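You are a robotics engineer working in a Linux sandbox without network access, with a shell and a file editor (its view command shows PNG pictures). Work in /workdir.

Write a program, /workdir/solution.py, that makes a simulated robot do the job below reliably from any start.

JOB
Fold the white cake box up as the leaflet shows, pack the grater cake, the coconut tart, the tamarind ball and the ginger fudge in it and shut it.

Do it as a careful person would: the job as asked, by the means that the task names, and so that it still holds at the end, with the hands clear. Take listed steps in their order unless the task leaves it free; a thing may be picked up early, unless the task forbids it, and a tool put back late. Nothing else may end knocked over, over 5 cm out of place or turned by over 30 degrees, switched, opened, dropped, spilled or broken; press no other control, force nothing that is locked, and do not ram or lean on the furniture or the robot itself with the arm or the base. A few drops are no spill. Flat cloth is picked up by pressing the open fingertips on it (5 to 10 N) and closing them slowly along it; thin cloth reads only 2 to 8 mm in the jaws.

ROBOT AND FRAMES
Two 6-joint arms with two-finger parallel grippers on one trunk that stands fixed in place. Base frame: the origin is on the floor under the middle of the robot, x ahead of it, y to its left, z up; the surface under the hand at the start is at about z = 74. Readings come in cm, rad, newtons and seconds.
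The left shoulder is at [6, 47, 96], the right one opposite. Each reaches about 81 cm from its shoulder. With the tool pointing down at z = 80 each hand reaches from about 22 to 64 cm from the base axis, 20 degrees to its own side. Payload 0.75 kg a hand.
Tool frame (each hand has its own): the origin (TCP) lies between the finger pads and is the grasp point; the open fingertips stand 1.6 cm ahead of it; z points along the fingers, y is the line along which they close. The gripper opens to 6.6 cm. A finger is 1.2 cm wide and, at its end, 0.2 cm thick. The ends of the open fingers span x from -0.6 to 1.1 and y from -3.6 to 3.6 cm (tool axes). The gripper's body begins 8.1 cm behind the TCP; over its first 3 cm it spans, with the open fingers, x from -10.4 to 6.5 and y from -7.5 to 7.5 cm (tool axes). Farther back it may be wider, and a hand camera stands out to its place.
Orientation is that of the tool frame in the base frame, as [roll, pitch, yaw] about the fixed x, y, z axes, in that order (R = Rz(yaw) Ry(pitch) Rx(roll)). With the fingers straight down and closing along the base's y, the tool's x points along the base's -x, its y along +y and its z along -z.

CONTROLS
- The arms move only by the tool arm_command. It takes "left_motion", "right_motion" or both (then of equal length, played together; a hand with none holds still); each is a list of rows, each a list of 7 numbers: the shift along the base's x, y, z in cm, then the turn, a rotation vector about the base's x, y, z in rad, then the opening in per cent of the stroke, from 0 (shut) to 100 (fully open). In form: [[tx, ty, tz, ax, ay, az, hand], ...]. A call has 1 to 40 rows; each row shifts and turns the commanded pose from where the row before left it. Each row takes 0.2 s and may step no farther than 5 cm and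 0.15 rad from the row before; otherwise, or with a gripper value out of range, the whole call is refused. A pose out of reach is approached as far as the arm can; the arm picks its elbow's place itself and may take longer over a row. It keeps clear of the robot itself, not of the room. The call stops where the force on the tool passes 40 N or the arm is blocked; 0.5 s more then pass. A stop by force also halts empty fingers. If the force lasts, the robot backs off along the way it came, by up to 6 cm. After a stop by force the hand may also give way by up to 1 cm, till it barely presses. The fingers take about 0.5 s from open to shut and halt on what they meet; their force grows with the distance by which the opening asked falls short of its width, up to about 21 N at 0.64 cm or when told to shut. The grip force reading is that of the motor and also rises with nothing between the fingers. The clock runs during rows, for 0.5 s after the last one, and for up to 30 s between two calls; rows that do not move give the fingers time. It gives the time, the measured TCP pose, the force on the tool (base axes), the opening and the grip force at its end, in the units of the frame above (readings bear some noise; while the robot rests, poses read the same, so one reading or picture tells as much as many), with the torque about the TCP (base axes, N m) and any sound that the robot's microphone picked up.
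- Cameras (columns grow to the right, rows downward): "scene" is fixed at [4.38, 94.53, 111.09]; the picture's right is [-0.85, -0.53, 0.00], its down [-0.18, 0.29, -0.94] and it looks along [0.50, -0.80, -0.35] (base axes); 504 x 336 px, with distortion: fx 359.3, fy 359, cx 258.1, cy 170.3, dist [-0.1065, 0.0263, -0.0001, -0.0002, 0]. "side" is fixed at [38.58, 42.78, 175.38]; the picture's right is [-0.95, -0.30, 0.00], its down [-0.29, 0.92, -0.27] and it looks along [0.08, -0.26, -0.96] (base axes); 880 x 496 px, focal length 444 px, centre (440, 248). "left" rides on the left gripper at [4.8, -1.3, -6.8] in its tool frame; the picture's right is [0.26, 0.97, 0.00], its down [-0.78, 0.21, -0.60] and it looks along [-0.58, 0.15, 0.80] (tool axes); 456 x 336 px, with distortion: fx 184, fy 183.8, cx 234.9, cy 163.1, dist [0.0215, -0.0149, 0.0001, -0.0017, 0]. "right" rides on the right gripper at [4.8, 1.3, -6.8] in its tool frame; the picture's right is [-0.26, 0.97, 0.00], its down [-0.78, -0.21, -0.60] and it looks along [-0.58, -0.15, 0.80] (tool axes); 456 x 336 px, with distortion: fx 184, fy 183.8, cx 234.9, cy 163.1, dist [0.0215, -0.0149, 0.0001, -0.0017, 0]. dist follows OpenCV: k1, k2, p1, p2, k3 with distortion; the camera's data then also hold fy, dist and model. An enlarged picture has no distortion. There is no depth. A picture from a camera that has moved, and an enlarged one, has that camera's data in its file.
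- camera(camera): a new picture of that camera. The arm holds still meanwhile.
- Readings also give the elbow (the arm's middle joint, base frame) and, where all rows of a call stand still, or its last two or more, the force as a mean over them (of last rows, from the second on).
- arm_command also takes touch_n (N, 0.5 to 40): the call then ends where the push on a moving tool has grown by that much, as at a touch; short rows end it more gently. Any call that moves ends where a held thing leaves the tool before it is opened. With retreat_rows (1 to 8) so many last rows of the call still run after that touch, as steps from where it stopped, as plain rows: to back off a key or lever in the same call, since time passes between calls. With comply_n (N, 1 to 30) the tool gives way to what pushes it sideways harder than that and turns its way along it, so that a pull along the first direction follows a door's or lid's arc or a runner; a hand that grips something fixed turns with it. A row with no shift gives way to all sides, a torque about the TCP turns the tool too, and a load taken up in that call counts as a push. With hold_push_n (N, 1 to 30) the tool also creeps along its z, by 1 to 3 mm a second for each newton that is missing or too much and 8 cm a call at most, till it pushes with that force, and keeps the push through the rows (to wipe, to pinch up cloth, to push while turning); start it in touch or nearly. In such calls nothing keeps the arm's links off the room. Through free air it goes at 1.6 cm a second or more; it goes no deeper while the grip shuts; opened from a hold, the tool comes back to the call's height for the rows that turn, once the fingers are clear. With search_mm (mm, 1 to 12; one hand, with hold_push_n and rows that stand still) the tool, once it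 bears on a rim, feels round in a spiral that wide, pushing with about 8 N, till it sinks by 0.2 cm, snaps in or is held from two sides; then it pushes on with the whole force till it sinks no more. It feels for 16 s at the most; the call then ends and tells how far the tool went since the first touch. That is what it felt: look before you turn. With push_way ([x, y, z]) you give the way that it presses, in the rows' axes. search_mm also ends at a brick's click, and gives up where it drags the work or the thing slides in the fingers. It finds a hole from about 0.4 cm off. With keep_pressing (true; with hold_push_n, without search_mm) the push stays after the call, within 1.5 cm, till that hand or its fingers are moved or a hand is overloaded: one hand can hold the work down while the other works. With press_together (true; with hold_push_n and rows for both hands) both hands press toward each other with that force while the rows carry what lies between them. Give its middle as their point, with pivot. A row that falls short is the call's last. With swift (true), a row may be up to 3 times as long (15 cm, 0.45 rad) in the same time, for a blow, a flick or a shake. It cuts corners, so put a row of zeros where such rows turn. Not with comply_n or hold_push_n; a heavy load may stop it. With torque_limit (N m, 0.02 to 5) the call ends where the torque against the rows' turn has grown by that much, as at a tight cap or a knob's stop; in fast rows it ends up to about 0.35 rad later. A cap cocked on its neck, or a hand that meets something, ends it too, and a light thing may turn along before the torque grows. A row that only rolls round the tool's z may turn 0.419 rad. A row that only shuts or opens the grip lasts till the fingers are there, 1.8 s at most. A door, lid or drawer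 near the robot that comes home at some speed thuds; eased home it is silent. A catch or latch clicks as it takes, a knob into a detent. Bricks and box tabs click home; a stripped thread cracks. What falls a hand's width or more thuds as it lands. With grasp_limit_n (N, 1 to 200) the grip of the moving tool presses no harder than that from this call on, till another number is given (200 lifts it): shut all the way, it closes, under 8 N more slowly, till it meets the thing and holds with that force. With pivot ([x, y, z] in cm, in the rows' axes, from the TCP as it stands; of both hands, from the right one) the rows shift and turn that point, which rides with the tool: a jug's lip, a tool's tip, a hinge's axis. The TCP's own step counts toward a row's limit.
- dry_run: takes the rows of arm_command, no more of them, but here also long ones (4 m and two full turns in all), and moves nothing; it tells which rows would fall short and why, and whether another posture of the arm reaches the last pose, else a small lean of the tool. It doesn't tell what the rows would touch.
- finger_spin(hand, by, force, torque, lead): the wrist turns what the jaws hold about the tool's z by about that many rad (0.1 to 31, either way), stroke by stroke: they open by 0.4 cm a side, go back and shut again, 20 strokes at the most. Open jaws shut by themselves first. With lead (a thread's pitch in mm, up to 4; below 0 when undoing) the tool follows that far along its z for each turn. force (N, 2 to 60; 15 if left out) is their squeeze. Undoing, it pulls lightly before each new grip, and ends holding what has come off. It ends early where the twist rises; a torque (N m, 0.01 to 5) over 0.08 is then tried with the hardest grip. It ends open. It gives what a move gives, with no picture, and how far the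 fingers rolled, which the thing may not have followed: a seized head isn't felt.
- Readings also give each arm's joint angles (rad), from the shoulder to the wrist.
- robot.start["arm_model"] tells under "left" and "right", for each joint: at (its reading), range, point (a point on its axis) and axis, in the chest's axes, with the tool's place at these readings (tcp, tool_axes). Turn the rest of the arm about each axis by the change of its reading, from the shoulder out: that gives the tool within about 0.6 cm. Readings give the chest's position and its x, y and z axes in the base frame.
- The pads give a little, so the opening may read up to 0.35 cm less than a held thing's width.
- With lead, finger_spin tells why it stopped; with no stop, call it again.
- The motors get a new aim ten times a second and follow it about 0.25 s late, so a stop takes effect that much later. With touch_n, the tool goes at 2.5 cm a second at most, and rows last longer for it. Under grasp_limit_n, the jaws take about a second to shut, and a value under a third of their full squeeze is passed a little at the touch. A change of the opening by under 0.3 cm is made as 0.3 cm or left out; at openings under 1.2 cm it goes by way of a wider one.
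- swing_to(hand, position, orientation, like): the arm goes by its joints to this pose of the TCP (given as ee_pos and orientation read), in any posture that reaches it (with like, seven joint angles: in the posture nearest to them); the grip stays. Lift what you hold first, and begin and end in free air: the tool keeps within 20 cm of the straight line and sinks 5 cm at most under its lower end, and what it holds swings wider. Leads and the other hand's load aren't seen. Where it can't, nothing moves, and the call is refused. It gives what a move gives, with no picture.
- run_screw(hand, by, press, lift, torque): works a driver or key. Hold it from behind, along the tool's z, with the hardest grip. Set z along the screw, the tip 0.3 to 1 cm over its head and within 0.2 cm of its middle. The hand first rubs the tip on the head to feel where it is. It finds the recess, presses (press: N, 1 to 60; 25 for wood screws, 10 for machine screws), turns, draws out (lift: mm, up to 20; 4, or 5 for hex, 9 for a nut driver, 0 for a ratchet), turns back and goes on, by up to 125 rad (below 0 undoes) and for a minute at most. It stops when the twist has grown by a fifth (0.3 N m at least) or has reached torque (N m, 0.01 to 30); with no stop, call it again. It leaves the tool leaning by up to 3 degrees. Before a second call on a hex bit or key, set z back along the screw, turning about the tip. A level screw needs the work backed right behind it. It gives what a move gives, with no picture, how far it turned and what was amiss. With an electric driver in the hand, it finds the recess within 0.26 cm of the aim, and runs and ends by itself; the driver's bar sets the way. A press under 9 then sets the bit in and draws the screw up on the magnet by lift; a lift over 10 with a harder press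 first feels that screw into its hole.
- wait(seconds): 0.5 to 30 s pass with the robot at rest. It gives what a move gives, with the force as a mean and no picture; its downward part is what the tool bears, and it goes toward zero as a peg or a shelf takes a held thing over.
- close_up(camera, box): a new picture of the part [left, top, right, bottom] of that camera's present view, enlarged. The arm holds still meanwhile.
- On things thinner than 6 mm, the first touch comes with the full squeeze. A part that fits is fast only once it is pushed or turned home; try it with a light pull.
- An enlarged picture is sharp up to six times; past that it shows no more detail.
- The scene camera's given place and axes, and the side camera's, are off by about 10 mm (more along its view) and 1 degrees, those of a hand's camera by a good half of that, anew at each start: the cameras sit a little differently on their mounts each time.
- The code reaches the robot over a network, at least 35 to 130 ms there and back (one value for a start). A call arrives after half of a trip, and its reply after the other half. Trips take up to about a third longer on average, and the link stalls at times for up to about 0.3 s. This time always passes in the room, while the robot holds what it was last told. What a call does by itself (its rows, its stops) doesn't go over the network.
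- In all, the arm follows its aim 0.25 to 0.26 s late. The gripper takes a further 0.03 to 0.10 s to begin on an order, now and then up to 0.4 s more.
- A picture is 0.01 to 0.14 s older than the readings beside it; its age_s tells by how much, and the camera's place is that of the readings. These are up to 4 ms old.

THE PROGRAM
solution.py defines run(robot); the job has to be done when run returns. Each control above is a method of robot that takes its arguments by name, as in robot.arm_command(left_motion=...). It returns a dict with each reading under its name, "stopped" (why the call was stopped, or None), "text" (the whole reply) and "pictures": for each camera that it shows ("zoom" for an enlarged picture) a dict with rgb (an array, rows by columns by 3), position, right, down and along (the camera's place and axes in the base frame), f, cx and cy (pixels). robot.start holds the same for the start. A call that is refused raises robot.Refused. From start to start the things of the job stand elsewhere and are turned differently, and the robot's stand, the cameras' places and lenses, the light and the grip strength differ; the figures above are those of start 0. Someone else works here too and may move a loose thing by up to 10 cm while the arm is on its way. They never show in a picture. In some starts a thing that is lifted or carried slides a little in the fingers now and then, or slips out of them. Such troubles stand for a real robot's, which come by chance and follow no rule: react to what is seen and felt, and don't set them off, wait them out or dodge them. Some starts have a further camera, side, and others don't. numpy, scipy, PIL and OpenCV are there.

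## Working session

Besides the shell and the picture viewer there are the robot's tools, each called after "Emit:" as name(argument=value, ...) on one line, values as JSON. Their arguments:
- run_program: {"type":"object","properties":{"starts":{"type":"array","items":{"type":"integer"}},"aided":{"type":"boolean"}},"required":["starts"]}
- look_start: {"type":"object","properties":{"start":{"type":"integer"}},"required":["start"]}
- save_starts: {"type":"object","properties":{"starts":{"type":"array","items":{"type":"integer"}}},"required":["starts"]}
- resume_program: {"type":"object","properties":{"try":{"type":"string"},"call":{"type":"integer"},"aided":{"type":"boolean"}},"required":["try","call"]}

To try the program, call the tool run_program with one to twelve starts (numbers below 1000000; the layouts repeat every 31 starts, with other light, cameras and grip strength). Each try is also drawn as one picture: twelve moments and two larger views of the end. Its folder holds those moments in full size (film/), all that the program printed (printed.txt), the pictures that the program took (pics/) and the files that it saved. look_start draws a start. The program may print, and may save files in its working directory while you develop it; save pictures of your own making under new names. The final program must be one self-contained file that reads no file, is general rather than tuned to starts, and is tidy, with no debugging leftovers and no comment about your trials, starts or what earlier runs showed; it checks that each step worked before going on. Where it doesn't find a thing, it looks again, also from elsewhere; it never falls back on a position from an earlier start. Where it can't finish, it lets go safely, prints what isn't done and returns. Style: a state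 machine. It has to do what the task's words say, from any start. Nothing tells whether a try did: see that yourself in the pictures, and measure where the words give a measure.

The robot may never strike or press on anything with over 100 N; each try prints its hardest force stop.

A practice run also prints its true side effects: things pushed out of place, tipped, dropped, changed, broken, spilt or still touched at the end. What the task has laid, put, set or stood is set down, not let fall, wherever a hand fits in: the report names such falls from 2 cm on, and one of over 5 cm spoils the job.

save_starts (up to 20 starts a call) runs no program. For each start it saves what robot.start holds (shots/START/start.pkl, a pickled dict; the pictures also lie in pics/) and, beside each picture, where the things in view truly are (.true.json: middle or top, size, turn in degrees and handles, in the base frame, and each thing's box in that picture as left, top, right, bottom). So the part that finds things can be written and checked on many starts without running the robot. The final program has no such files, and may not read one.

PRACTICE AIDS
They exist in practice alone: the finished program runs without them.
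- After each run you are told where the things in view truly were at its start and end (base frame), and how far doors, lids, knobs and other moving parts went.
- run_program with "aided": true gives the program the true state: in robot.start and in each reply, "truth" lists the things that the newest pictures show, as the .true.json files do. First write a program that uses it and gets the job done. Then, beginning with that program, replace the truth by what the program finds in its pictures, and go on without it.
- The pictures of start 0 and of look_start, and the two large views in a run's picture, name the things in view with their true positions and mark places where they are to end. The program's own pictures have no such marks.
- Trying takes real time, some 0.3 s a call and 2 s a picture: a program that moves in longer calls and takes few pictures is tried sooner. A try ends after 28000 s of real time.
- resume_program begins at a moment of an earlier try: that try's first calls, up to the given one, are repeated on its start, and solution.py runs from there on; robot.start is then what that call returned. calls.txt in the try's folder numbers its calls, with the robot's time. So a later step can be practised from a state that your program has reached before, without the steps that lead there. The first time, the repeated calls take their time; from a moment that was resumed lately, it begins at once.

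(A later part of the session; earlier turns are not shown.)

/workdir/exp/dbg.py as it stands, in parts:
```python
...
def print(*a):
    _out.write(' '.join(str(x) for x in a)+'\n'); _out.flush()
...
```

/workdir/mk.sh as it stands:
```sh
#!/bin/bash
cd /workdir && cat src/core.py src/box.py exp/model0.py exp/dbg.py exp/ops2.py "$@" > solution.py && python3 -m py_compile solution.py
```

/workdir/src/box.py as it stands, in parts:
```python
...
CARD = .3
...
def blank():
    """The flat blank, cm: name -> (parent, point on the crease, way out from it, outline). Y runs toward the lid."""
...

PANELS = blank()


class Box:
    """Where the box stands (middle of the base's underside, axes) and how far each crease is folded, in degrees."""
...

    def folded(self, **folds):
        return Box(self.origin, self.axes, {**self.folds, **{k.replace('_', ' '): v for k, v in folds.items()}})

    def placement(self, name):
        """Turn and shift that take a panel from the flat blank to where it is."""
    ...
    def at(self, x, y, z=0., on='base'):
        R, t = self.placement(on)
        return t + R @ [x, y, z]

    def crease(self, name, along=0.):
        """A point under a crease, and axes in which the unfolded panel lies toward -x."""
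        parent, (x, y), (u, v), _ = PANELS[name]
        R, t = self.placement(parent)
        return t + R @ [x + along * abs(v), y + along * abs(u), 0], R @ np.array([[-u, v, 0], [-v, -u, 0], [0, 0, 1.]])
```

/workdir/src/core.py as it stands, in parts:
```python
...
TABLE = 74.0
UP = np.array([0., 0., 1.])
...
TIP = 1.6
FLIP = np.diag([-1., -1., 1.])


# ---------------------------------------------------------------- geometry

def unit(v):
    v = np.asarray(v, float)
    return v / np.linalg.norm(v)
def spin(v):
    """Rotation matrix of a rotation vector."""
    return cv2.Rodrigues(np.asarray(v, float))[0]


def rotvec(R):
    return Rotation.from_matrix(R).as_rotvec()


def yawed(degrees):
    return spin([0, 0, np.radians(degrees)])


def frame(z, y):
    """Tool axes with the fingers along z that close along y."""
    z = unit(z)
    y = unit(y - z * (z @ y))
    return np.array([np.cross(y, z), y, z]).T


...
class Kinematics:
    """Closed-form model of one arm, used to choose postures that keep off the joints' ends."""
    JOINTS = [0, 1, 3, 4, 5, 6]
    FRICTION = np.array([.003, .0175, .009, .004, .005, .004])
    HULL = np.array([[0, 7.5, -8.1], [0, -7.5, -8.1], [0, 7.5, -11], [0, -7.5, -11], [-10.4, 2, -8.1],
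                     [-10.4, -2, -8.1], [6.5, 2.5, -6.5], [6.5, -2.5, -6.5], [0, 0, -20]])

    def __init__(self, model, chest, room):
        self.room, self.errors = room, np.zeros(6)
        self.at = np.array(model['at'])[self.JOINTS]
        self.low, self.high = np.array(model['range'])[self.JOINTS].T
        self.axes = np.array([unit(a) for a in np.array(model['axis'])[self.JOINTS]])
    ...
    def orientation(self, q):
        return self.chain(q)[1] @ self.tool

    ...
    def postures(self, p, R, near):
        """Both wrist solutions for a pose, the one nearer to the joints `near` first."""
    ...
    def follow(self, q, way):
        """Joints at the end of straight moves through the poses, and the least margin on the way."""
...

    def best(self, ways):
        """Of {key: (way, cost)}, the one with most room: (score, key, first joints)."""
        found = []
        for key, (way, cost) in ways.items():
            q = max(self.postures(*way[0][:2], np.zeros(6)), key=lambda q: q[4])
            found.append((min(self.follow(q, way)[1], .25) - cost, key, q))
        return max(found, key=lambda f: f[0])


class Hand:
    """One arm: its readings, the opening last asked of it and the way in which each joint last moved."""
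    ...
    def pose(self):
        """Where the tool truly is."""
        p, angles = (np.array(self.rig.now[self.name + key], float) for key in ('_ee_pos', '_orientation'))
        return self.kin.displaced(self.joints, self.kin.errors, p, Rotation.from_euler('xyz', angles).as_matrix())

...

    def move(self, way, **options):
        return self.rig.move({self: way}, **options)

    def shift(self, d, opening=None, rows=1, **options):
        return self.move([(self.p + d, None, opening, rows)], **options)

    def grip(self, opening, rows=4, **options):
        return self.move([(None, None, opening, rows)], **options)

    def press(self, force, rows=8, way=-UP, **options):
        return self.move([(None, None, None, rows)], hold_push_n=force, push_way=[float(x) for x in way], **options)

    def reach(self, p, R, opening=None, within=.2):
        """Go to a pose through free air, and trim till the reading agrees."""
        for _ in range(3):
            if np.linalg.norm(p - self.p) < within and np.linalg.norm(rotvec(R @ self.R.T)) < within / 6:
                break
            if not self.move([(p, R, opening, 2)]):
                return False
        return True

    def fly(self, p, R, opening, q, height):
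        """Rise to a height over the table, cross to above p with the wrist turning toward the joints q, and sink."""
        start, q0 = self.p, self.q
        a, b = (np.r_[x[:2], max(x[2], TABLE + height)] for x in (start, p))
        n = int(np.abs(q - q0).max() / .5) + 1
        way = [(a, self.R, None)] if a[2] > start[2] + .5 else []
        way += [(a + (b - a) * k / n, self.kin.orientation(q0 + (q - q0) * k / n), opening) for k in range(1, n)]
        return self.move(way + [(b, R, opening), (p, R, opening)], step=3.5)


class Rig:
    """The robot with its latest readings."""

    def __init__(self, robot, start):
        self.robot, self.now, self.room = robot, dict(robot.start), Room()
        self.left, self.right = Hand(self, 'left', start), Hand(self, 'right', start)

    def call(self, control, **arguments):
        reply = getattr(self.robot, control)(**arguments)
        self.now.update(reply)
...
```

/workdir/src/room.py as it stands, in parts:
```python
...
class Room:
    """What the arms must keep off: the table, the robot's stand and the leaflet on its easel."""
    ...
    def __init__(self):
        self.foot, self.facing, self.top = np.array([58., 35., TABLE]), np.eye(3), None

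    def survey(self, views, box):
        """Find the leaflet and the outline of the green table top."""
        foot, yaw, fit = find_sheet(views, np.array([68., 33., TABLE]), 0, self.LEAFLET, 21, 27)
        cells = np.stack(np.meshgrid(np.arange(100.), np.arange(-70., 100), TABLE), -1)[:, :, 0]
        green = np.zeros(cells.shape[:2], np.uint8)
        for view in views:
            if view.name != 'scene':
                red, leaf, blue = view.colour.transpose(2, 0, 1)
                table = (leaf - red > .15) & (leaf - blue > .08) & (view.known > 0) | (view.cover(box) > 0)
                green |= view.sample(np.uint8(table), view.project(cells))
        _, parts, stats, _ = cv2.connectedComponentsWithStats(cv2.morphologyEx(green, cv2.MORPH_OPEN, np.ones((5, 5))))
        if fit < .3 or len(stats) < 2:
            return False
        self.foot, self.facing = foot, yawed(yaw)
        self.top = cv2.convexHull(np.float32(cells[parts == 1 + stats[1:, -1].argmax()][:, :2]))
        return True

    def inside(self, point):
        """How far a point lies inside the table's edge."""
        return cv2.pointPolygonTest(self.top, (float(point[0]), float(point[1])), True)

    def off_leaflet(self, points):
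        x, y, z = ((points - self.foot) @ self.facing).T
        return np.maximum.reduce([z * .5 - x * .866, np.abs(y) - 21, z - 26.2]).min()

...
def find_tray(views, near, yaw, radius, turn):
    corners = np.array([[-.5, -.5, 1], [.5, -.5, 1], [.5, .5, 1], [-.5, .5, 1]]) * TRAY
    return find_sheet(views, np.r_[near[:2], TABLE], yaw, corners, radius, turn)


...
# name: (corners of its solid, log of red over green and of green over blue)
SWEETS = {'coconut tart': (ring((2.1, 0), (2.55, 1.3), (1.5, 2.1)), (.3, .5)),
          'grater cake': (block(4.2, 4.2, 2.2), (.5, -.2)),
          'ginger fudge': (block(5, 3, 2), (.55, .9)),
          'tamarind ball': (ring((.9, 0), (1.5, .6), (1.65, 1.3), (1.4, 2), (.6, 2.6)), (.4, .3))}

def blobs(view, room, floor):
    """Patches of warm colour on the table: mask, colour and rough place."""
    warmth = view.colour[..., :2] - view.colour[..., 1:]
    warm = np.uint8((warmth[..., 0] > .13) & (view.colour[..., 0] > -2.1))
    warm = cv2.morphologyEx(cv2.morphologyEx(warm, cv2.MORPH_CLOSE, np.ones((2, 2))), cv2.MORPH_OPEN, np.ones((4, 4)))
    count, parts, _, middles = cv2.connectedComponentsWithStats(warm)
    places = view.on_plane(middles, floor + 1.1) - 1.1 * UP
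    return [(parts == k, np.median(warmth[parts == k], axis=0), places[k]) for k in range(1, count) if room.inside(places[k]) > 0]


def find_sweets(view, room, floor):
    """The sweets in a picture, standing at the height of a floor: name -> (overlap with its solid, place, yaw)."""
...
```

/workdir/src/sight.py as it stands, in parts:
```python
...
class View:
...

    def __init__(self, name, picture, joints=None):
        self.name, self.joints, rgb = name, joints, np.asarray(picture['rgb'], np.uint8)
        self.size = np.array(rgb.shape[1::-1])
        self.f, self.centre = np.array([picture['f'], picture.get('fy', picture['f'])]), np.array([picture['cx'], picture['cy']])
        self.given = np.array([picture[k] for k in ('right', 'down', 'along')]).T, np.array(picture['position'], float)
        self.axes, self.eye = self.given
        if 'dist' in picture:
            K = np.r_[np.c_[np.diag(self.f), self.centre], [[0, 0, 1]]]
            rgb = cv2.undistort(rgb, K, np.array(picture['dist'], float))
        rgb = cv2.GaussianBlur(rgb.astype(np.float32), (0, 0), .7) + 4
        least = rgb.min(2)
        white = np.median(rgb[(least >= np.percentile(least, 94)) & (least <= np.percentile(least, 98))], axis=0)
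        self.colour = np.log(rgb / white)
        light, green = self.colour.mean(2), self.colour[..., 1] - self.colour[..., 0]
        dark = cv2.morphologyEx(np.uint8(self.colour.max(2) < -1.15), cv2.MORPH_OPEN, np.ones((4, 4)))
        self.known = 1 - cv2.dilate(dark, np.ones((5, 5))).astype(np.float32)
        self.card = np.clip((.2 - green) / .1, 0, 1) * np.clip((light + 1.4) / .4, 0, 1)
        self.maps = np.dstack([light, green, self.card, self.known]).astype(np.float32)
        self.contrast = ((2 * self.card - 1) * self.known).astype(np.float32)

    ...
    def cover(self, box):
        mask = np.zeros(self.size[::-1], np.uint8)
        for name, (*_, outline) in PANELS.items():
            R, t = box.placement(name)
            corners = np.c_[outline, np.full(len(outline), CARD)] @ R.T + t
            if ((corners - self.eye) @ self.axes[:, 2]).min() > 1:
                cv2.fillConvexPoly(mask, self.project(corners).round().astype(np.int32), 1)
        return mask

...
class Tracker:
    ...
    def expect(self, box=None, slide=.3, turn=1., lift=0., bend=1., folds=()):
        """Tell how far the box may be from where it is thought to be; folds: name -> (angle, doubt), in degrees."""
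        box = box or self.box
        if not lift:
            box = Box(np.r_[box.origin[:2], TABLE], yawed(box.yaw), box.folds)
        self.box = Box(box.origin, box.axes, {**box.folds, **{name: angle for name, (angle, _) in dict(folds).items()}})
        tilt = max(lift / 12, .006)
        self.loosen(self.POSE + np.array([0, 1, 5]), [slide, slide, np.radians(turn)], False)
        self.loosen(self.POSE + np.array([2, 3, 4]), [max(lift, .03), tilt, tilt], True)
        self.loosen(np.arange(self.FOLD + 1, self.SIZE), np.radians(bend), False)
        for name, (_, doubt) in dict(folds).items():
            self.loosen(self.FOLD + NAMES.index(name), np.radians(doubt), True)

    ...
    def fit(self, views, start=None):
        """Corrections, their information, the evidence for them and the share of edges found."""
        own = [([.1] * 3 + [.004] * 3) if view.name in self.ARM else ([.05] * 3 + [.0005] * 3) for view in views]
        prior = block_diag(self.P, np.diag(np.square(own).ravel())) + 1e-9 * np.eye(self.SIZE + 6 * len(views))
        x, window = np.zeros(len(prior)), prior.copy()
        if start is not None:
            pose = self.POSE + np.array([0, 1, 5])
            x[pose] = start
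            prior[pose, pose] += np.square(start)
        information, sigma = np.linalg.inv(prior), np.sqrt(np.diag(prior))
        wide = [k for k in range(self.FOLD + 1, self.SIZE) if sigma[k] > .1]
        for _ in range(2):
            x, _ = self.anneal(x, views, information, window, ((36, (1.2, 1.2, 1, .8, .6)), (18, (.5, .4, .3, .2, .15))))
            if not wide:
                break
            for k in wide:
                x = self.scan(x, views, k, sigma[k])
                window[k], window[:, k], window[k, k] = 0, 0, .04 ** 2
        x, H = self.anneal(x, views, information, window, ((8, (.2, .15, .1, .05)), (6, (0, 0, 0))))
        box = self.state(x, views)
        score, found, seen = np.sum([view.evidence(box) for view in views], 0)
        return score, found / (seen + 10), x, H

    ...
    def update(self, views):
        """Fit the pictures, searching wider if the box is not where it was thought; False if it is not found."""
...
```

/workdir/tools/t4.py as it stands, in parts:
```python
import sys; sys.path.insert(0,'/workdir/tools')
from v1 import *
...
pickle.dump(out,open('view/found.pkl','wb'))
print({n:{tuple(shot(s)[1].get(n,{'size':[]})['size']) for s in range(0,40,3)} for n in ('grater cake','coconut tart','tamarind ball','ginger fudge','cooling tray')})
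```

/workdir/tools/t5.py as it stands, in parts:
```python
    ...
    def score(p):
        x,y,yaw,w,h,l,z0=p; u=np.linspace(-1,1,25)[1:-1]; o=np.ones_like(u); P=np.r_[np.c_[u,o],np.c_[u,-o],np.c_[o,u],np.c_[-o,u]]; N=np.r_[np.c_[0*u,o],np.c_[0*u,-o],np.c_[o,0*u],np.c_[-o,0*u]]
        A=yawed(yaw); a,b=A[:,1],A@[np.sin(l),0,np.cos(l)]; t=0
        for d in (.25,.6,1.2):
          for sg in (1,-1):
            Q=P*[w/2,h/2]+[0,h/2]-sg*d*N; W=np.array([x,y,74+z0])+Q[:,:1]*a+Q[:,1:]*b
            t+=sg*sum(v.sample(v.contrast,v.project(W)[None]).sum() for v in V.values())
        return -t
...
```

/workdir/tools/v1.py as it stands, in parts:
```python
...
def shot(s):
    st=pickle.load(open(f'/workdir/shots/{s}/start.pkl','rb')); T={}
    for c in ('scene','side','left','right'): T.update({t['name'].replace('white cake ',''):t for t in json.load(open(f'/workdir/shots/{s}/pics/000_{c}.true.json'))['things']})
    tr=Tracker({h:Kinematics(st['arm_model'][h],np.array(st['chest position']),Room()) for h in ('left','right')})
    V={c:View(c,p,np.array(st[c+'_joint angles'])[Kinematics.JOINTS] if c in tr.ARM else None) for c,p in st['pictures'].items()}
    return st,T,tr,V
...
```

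```bash
cd /workdir; python3 - <<'E'
s=open('src/core.py').read()
s=s.replace('''FLIP = np.diag([-1., -1., 1.])
''','''FLIP = np.diag([-1., -1., 1.])
HANGING = np.diag([-1., 1., -1.])


class Setback(Exception):
    """A step did not go as it should."""
''')
s=s.replace('''def frame(z, y):''','''def wrapped(degrees):
    return (degrees + 180) % 360 - 180


def polar(degrees, radius=1.):
    return radius * np.array([np.cos(np.radians(degrees)), np.sin(np.radians(degrees))])


def frame(z, y):''')
s=s.replace('''    def best(self, ways):
        """Of {key: (way, cost)}, the one with most room: (score, key, first joints)."""
        found = []
        for key, (way, cost) in ways.items():
            q = max(self.postures(*way[0][:2], np.zeros(6)), key=lambda q: q[4])
            found.append((min(self.follow(q, way)[1], .25) - cost, key, q))
        return max(found, key=lambda f: f[0])
''','''    def posture(self, p, R):
        return max(self.postures(p, R, np.zeros(6)), key=lambda q: q[4])

    def best(self, way, variants):
        """Of {variant: cost}, the one whose way(*variant) has most room for its cost, and that score."""
        best = -np.inf, None
        for variant in sorted(variants, key=variants.get):
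            if self.AMPLE - variants[variant] > best[0]:
                poses = way(*variant)
                room = min(self.follow(self.posture(*poses[0][:2]), poses)[1], self.AMPLE)
                best = max(best, (room - variants[variant], variant), key=lambda found: found[0])
        return best
''')
s=s.replace('''    JOINTS = [0, 1, 3, 4, 5, 6]
''','''    JOINTS, AMPLE = [0, 1, 3, 4, 5, 6], .25
''')
a=s.index('    def move(self, way, **options):')
s=s[:a]+'''    def move(self, way, **options):
        self.rig.move({self: way}, **options)

    def shift(self, d, opening=None, rows=1, **options):
        self.move([(self.p + d, None, opening, rows)], **options)

    def grip(self, opening, rows=4, **options):
        self.move([(None, None, opening, rows)], **options)

    def push(self, way, force, toward=-UP, **options):
        """Follow a way while pushing with a force."""
        self.move(way, hold_push_n=force, push_way=[float(x) for x in toward], **options)

    def press(self, force, rows=8, **options):
        self.push([(None, None, None, rows)], force, **options)

    def reach(self, pose, within=.2):
        """Go to a pose through free air, and trim till the reading agrees."""
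        p, R, opening = pose[:3]
        for _ in range(3):
            self.move([(p, R, opening, 2)])
            if np.linalg.norm(p - self.p) < within and np.linalg.norm(rotvec(R @ self.R.T)) < within / 6:
                break

    def fly(self, pose, height):
        """Rise to a height over the table or more, cross to above a pose while the wrist turns, and sink to it."""
        (p, R, opening), q0 = pose[:3], self.q
        q = self.kin.posture(p, R)
        n = int(np.abs(q - q0).max() / .4) + 1

        def way(z):
            a, b = (np.r_[x[:2], max(x[2], TABLE + z)] for x in (self.p, p))
            across = [(a + (b - a) * k / n, self.kin.orientation(q0 + (q - q0) * k / n), opening) for k in range(1, n)]
            return [(a, self.R, None)] + across + [(b, R, opening), (p, R, opening)]
        z = max(height + np.array([0, 5, 10]), key=lambda z: min(self.kin.follow(q0, way(z))[1], .05))
        self.move(way(z), step=3.5)

    def let_go(self, opening=3.5, back=6.):
        self.move([(None, None, opening, 3), (self.p - back * self.R[:, 2], None, None, 3)])


class Rig:
    """The robot with its latest readings."""

    def __init__(self, robot):
        self.robot, self.now, self.room = robot, dict(robot.start), Room()
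        self.hands = self.left, self.right = Hand(self, 'left', robot.start), Hand(self, 'right', robot.start)

    def call(self, control, **arguments):
        try:
            reply = getattr(self.robot, control)(**arguments)
        except self.robot.Refused as refusal:
            raise Setback(str(refusal)) from refusal
        self.now.update(reply)
        return reply

    def move(self, ways, step=2., **options):
        """Play the hands' ways together."""
        rows = {hand: hand.rows(way, step) for hand, way in ways.items()}
        before = {hand: hand.q for hand in ways}
        n = max(map(len, rows.values()))
        for own in rows.values():
            own += [[0.] * 6 + own[-1][6:]] * (n - len(own))
        for k in range(0, n, 40):
            reply = self.call('arm_command', **{h.name + '_motion': r[k:k + 40] for h, r in rows.items()}, **options)
            if reply['stopped'] or 'out of reach' in reply['text']:
                for hand in ways:
                    hand.sense = np.zeros(6)
                raise Setback(reply['stopped'] or 'a pose was out of reach')
        if 'hold_push_n' in options:
            for hand, q in before.items():
                hand.sense = np.clip(hand.sense + (hand.q - q) / .003, -1, 1)
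'''
open('src/core.py','w').write(s)

s=open('src/box.py').read()
s=s.replace('''PANELS = blank()
''','''PANELS = blank()
DEPTH = {name: ((np.array(outline) - crease) @ out).max() for name, (_, crease, out, outline) in PANELS.items()}
''')
s=s.replace('''    def folded(self, **folds):
        return Box(self.origin, self.axes, {**self.folds, **{k.replace('_', ' '): v for k, v in folds.items()}})
''','''    def folded(self, folds):
        return Box(self.origin, self.axes, {**self.folds, **folds})

    def stood(self, x, y, yaw):
        return Box([x, y, TABLE], yawed(yaw), self.folds)

    def tipped(self, name, angle):
        """The box with its base raised about one of the lid's creases, while the lid stays where it is."""
        point, axes = self.crease(name)
        turn = spin(-axes[:, 1] * np.radians(angle))
        return Box(point + turn @ (self.origin - point), turn @ self.axes, {**self.folds, name: self.folds[name] + angle})

    def level(self):
        """The box with its base flat on the table, let down about the back crease."""
        point = self.crease('back wall')[0] - yawed(self.yaw) @ [0, PANELS['back wall'][1][1], 0]
        return self.stood(*point[:2], self.yaw)

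    def corners(self, names=PANELS):
        return np.array([self.at(x, y, CARD, name) for name in names for x, y in PANELS[name][3]])
''')
open('src/box.py','w').write(s)

s=open('src/sight.py').read()
s=s.replace('''        if not lift:
            box = Box(np.r_[box.origin[:2], TABLE], yawed(box.yaw), box.folds)
        self.box = Box(box.origin, box.axes, {**box.folds, **{name: angle for name, (angle, _) in dict(folds).items()}})
''','''        if not lift:
            box = box.stood(*box.origin[:2], box.yaw)
        self.box = box.folded({name: angle for name, (angle, _) in dict(folds).items()})
''')
s=s.replace('''    def __init__(self, name, picture, joints=None):
        self.name, self.joints, rgb = name, joints, np.asarray(picture['rgb'], np.uint8)
''','''    def __init__(self, name, picture, joints=None, loaded=False):
        self.name, self.joints, rgb = name, joints, np.asarray(picture['rgb'], np.uint8)
        self.slack = (.05, .0005) if joints is None else (.4, .02) if loaded else (.1, .004)
''')
s=s.replace('''        own = [([.1] * 3 + [.004] * 3) if view.name in self.ARM else ([.05] * 3 + [.0005] * 3) for view in views]
        prior = block_diag(self.P, np.diag(np.square(own).ravel())) + 1e-9''','''        own = np.repeat([view.slack for view in views], 3)
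        prior = block_diag(self.P, np.diag(np.square(own))) + 1e-9''')
s=s.replace('''        for name, (*_, outline) in PANELS.items():
            R, t = box.placement(name)
            corners = np.c_[outline, np.full(len(outline), CARD)] @ R.T + t
''','''        for name in PANELS:
            corners = box.corners([name])
''')
open('src/sight.py','w').write(s)

s=open('src/room.py').read()
s=s.replace("(.3, .5))","(.23, .3))").replace("(.5, -.2))","(.45, -.17))").replace("(.55, .9))","(.39, .55))").replace("(.4, .3))","(.23, .13))").replace("warmth[..., 0] > .13","warmth[..., 0] > .1")
s=s.replace('''        _, parts, stats, _ = cv2.connectedComponentsWithStats(cv2.morphologyEx(green, cv2.MORPH_OPEN, np.ones((5, 5))))
''','''        green = cv2.morphologyEx(cv2.morphologyEx(green, cv2.MORPH_CLOSE, np.ones((2, 2))), cv2.MORPH_OPEN, np.ones((5, 5)))
        _, parts, stats, _ = cv2.connectedComponentsWithStats(green)
''')
s=s.replace("(leaf - red > .15) & (leaf - blue > .08) & (view.known > 0)","(leaf - red > .1) & (leaf - blue > .05) & (leaf > -1.8)")
s=s.replace('''        self.top = cv2.convexHull(np.float32(cells[parts == 1 + stats[1:, -1].argmax()][:, :2]))
''','''        self.corner = np.percentile(cells[parts == 1 + stats[1:, -1].argmax()][:, :2], .3, axis=0)
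''')
s=s.replace('''        """How far a point lies inside the table's edge."""
        return cv2.pointPolygonTest(self.top, (float(point[0]), float(point[1])), True)
''','''        """How far points lie inside the table's near edge and its right end."""
        return (np.asarray(point)[..., :2] - self.corner).min()
''').replace("def inside(self, point)","def inside(self, points)").replace("np.asarray(point)[","np.asarray(points)[")
s=s.replace("self.foot, self.facing, self.top = np.array([58., 35., TABLE]), np.eye(3), None","self.foot, self.facing, self.corner = None, None, None")
s=s.replace('''        x, y, z = ((points - self.foot)''','''        if self.foot is None:
            return np.inf
        x, y, z = ((points - self.foot)''')
s=s.replace('"""Find the leaflet and the outline of the green table top."""','"""Find the leaflet and the near right corner of the green table top."""')
open('src/room.py','w').write(s)
E
cat > tools/t6.py <<'E'
import sys; sys.path.insert(0,'/workdir/tools')
from v1 import *
L={}; o=[]
for s in range(31):
    st,T,tr,V=found(s); r=Room(); ok=r.survey(list(V.values()),tr.box); r2=Room(); ok2=r2.survey([V[c] for c in ('scene','left','right')],tr.box)
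    for t in pickle.load(open(f'shots/{s}/start.pkl','rb')).get('truth',[]): pass
    S={n:T[n] for n in SWEETS if n in T}; F=find_sweets(V['side'],r,74.4); c=np.mean([f[1] for f in F.values()],0); p,yaw,fit=find_tray(list(V.values()),c,0,6,45)
    L[s]=dict(foot=r.foot,facing=r.facing,corner=r.corner,T=T,tray=p,tray_yaw=yaw,sweets=F)
    tt=T.get('cooling tray'); o.append('%d %s%s n%d tray%s %d %.2f %s'%(s,r.corner,r2.corner-r.corner,len(F),p[:2].round(),yaw,fit,(np.round(p[:2]-tt['centre'][:2],1),round((yaw-tt['yaw']+45)%90-45)) if tt else ''))
print('\n'.join(o).replace('array','').replace('. ',' ').replace('  ',' '))
pickle.dump(L,open('view/rooms.pkl','wb'))
E
python3 tools/t6.py
```

```text
0 [ 24 -37.][1 5.] n4 tray[ 49 -10.] 17 0.51 (([-0.8, 0.3]), 0)
1 [ 29 -36.][0 3.] n4 tray[45 -6.] -36 0.50 
2 [ 19 -53.][ 1 -1.] n4 tray[49 -7.] 14 0.64 
3 [ 29 -22.][1 0.] n4 tray[50 -4.] 38 0.62 (([-0.1, 0.1]), 1)
4 [ 28 -52.][ 1 -1.] n4 tray[ 56 -17.] 33 0.51 
5 [ 30 -33.][0 9.] n4 tray[ 58 -14.] 49 0.69 
6 [ 25 -31.][1.41 1 ] n3 tray[48 -9.] -23 0.49 (([-0.8, 1 ]), 1)
7 [ 34 -21.][0 0.] n4 tray[50 -6.] -13 0.65 (([-0.8, 0.4]), 0)
8 [ 30 -28.][0 0.] n4 tray[47 -2.] 23 0.51 (([0.1, 0.8]), 0)
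9 [ 28 -21.][1 0.] n4 tray[45 -4.] 1 0.74 (([-1 , 0.3]), -1)
10 [ 24 -52.][ 1 17.] n4 tray[51 18.] -43 0.16 (([ 7.7, 22.1]), 4)
11 [ 28 -22.][1 0.] n4 tray[48 -6.] -19 0.61 
12 [ 29 -26.][0 0.] n4 tray[47 -8.] 10 0.64 (([-0.6, 0.1]), 0)
13 [ 29 -27.][0 0.] n4 tray[45 -2.] 37 0.46 (([-0.5, -0.5]), 0)
14 [ 29 -27.][ 0 -0.3] n4 tray[ 48 -11.] 35 0.49 (([-0.5, 0.4]), 0)
15 [ 29 -33.][ 0 16.] n4 tray[ 60 -12.] -18 0.45 
16 [ 29 -26.][1 0.] n4 tray[45 -2.] -32 0.68 (([-0.2, 1 ]), 0)
17 [ 20 -32.][2 0.] n4 tray[52 1.] -28 0.51 (([-0.8, 1.1]), -1)
18 [ 34 -21.][0 0.] n4 tray[49 -2.] 15 0.60 (([-0.7, 0.5]), -1)
19 [ 29 -26.][ 1 -1.] n4 tray[50 -7.] -23 0.46 (([-0.4, 1.1]), 1)
20 [ 23 -47.][ 4 45.] n4 tray[ 47 -11.] 40 0.76 (([-0.8, 0.4]), 2)
21 [ 29 -34.][0 0.] n4 tray[49 1.] -19 0.55 
22 [ 34 -31.][ 0 22.] n4 tray[ 54 -14.] -17 0.37 
23 [ 25 -28.][ 1 37.] n4 tray[41 -2.] 0 0.68 (([0.1, 0.2]), -2)
24 [ 18 -50.][ 6 -1.] n4 tray[52 -5.] 41 0.41 (([-0 , 0.5]), 0)
25 [ 24 -27.][0 0.] n4 tray[45 -8.] -49 0.85 (([-0.1, -0.4]), 0)
26 [ 20 -53.][ 4 -1.] n4 tray[ 51 -11.] 9 0.65 (([-0.6, -0.1]), -1)
27 [ 29 -25.][ 0 29.] n4 tray[47 -6.] -4 0.52 
28 [ 29 -27.][1 0.] n3 tray[47 -6.] -20 0.36 (([-0.3, 0.7]), 1)
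29 [ 29 -32.][0 0.] n4 tray[ 49 -11.] 24 0.47 (([-0.3, -0.2]), -1)
30 [ 19  -59.33][ 5  -0.79] n3 tray[ 46 -10.] -24 0.45 (([-1.3, 0.3]), 1)
```

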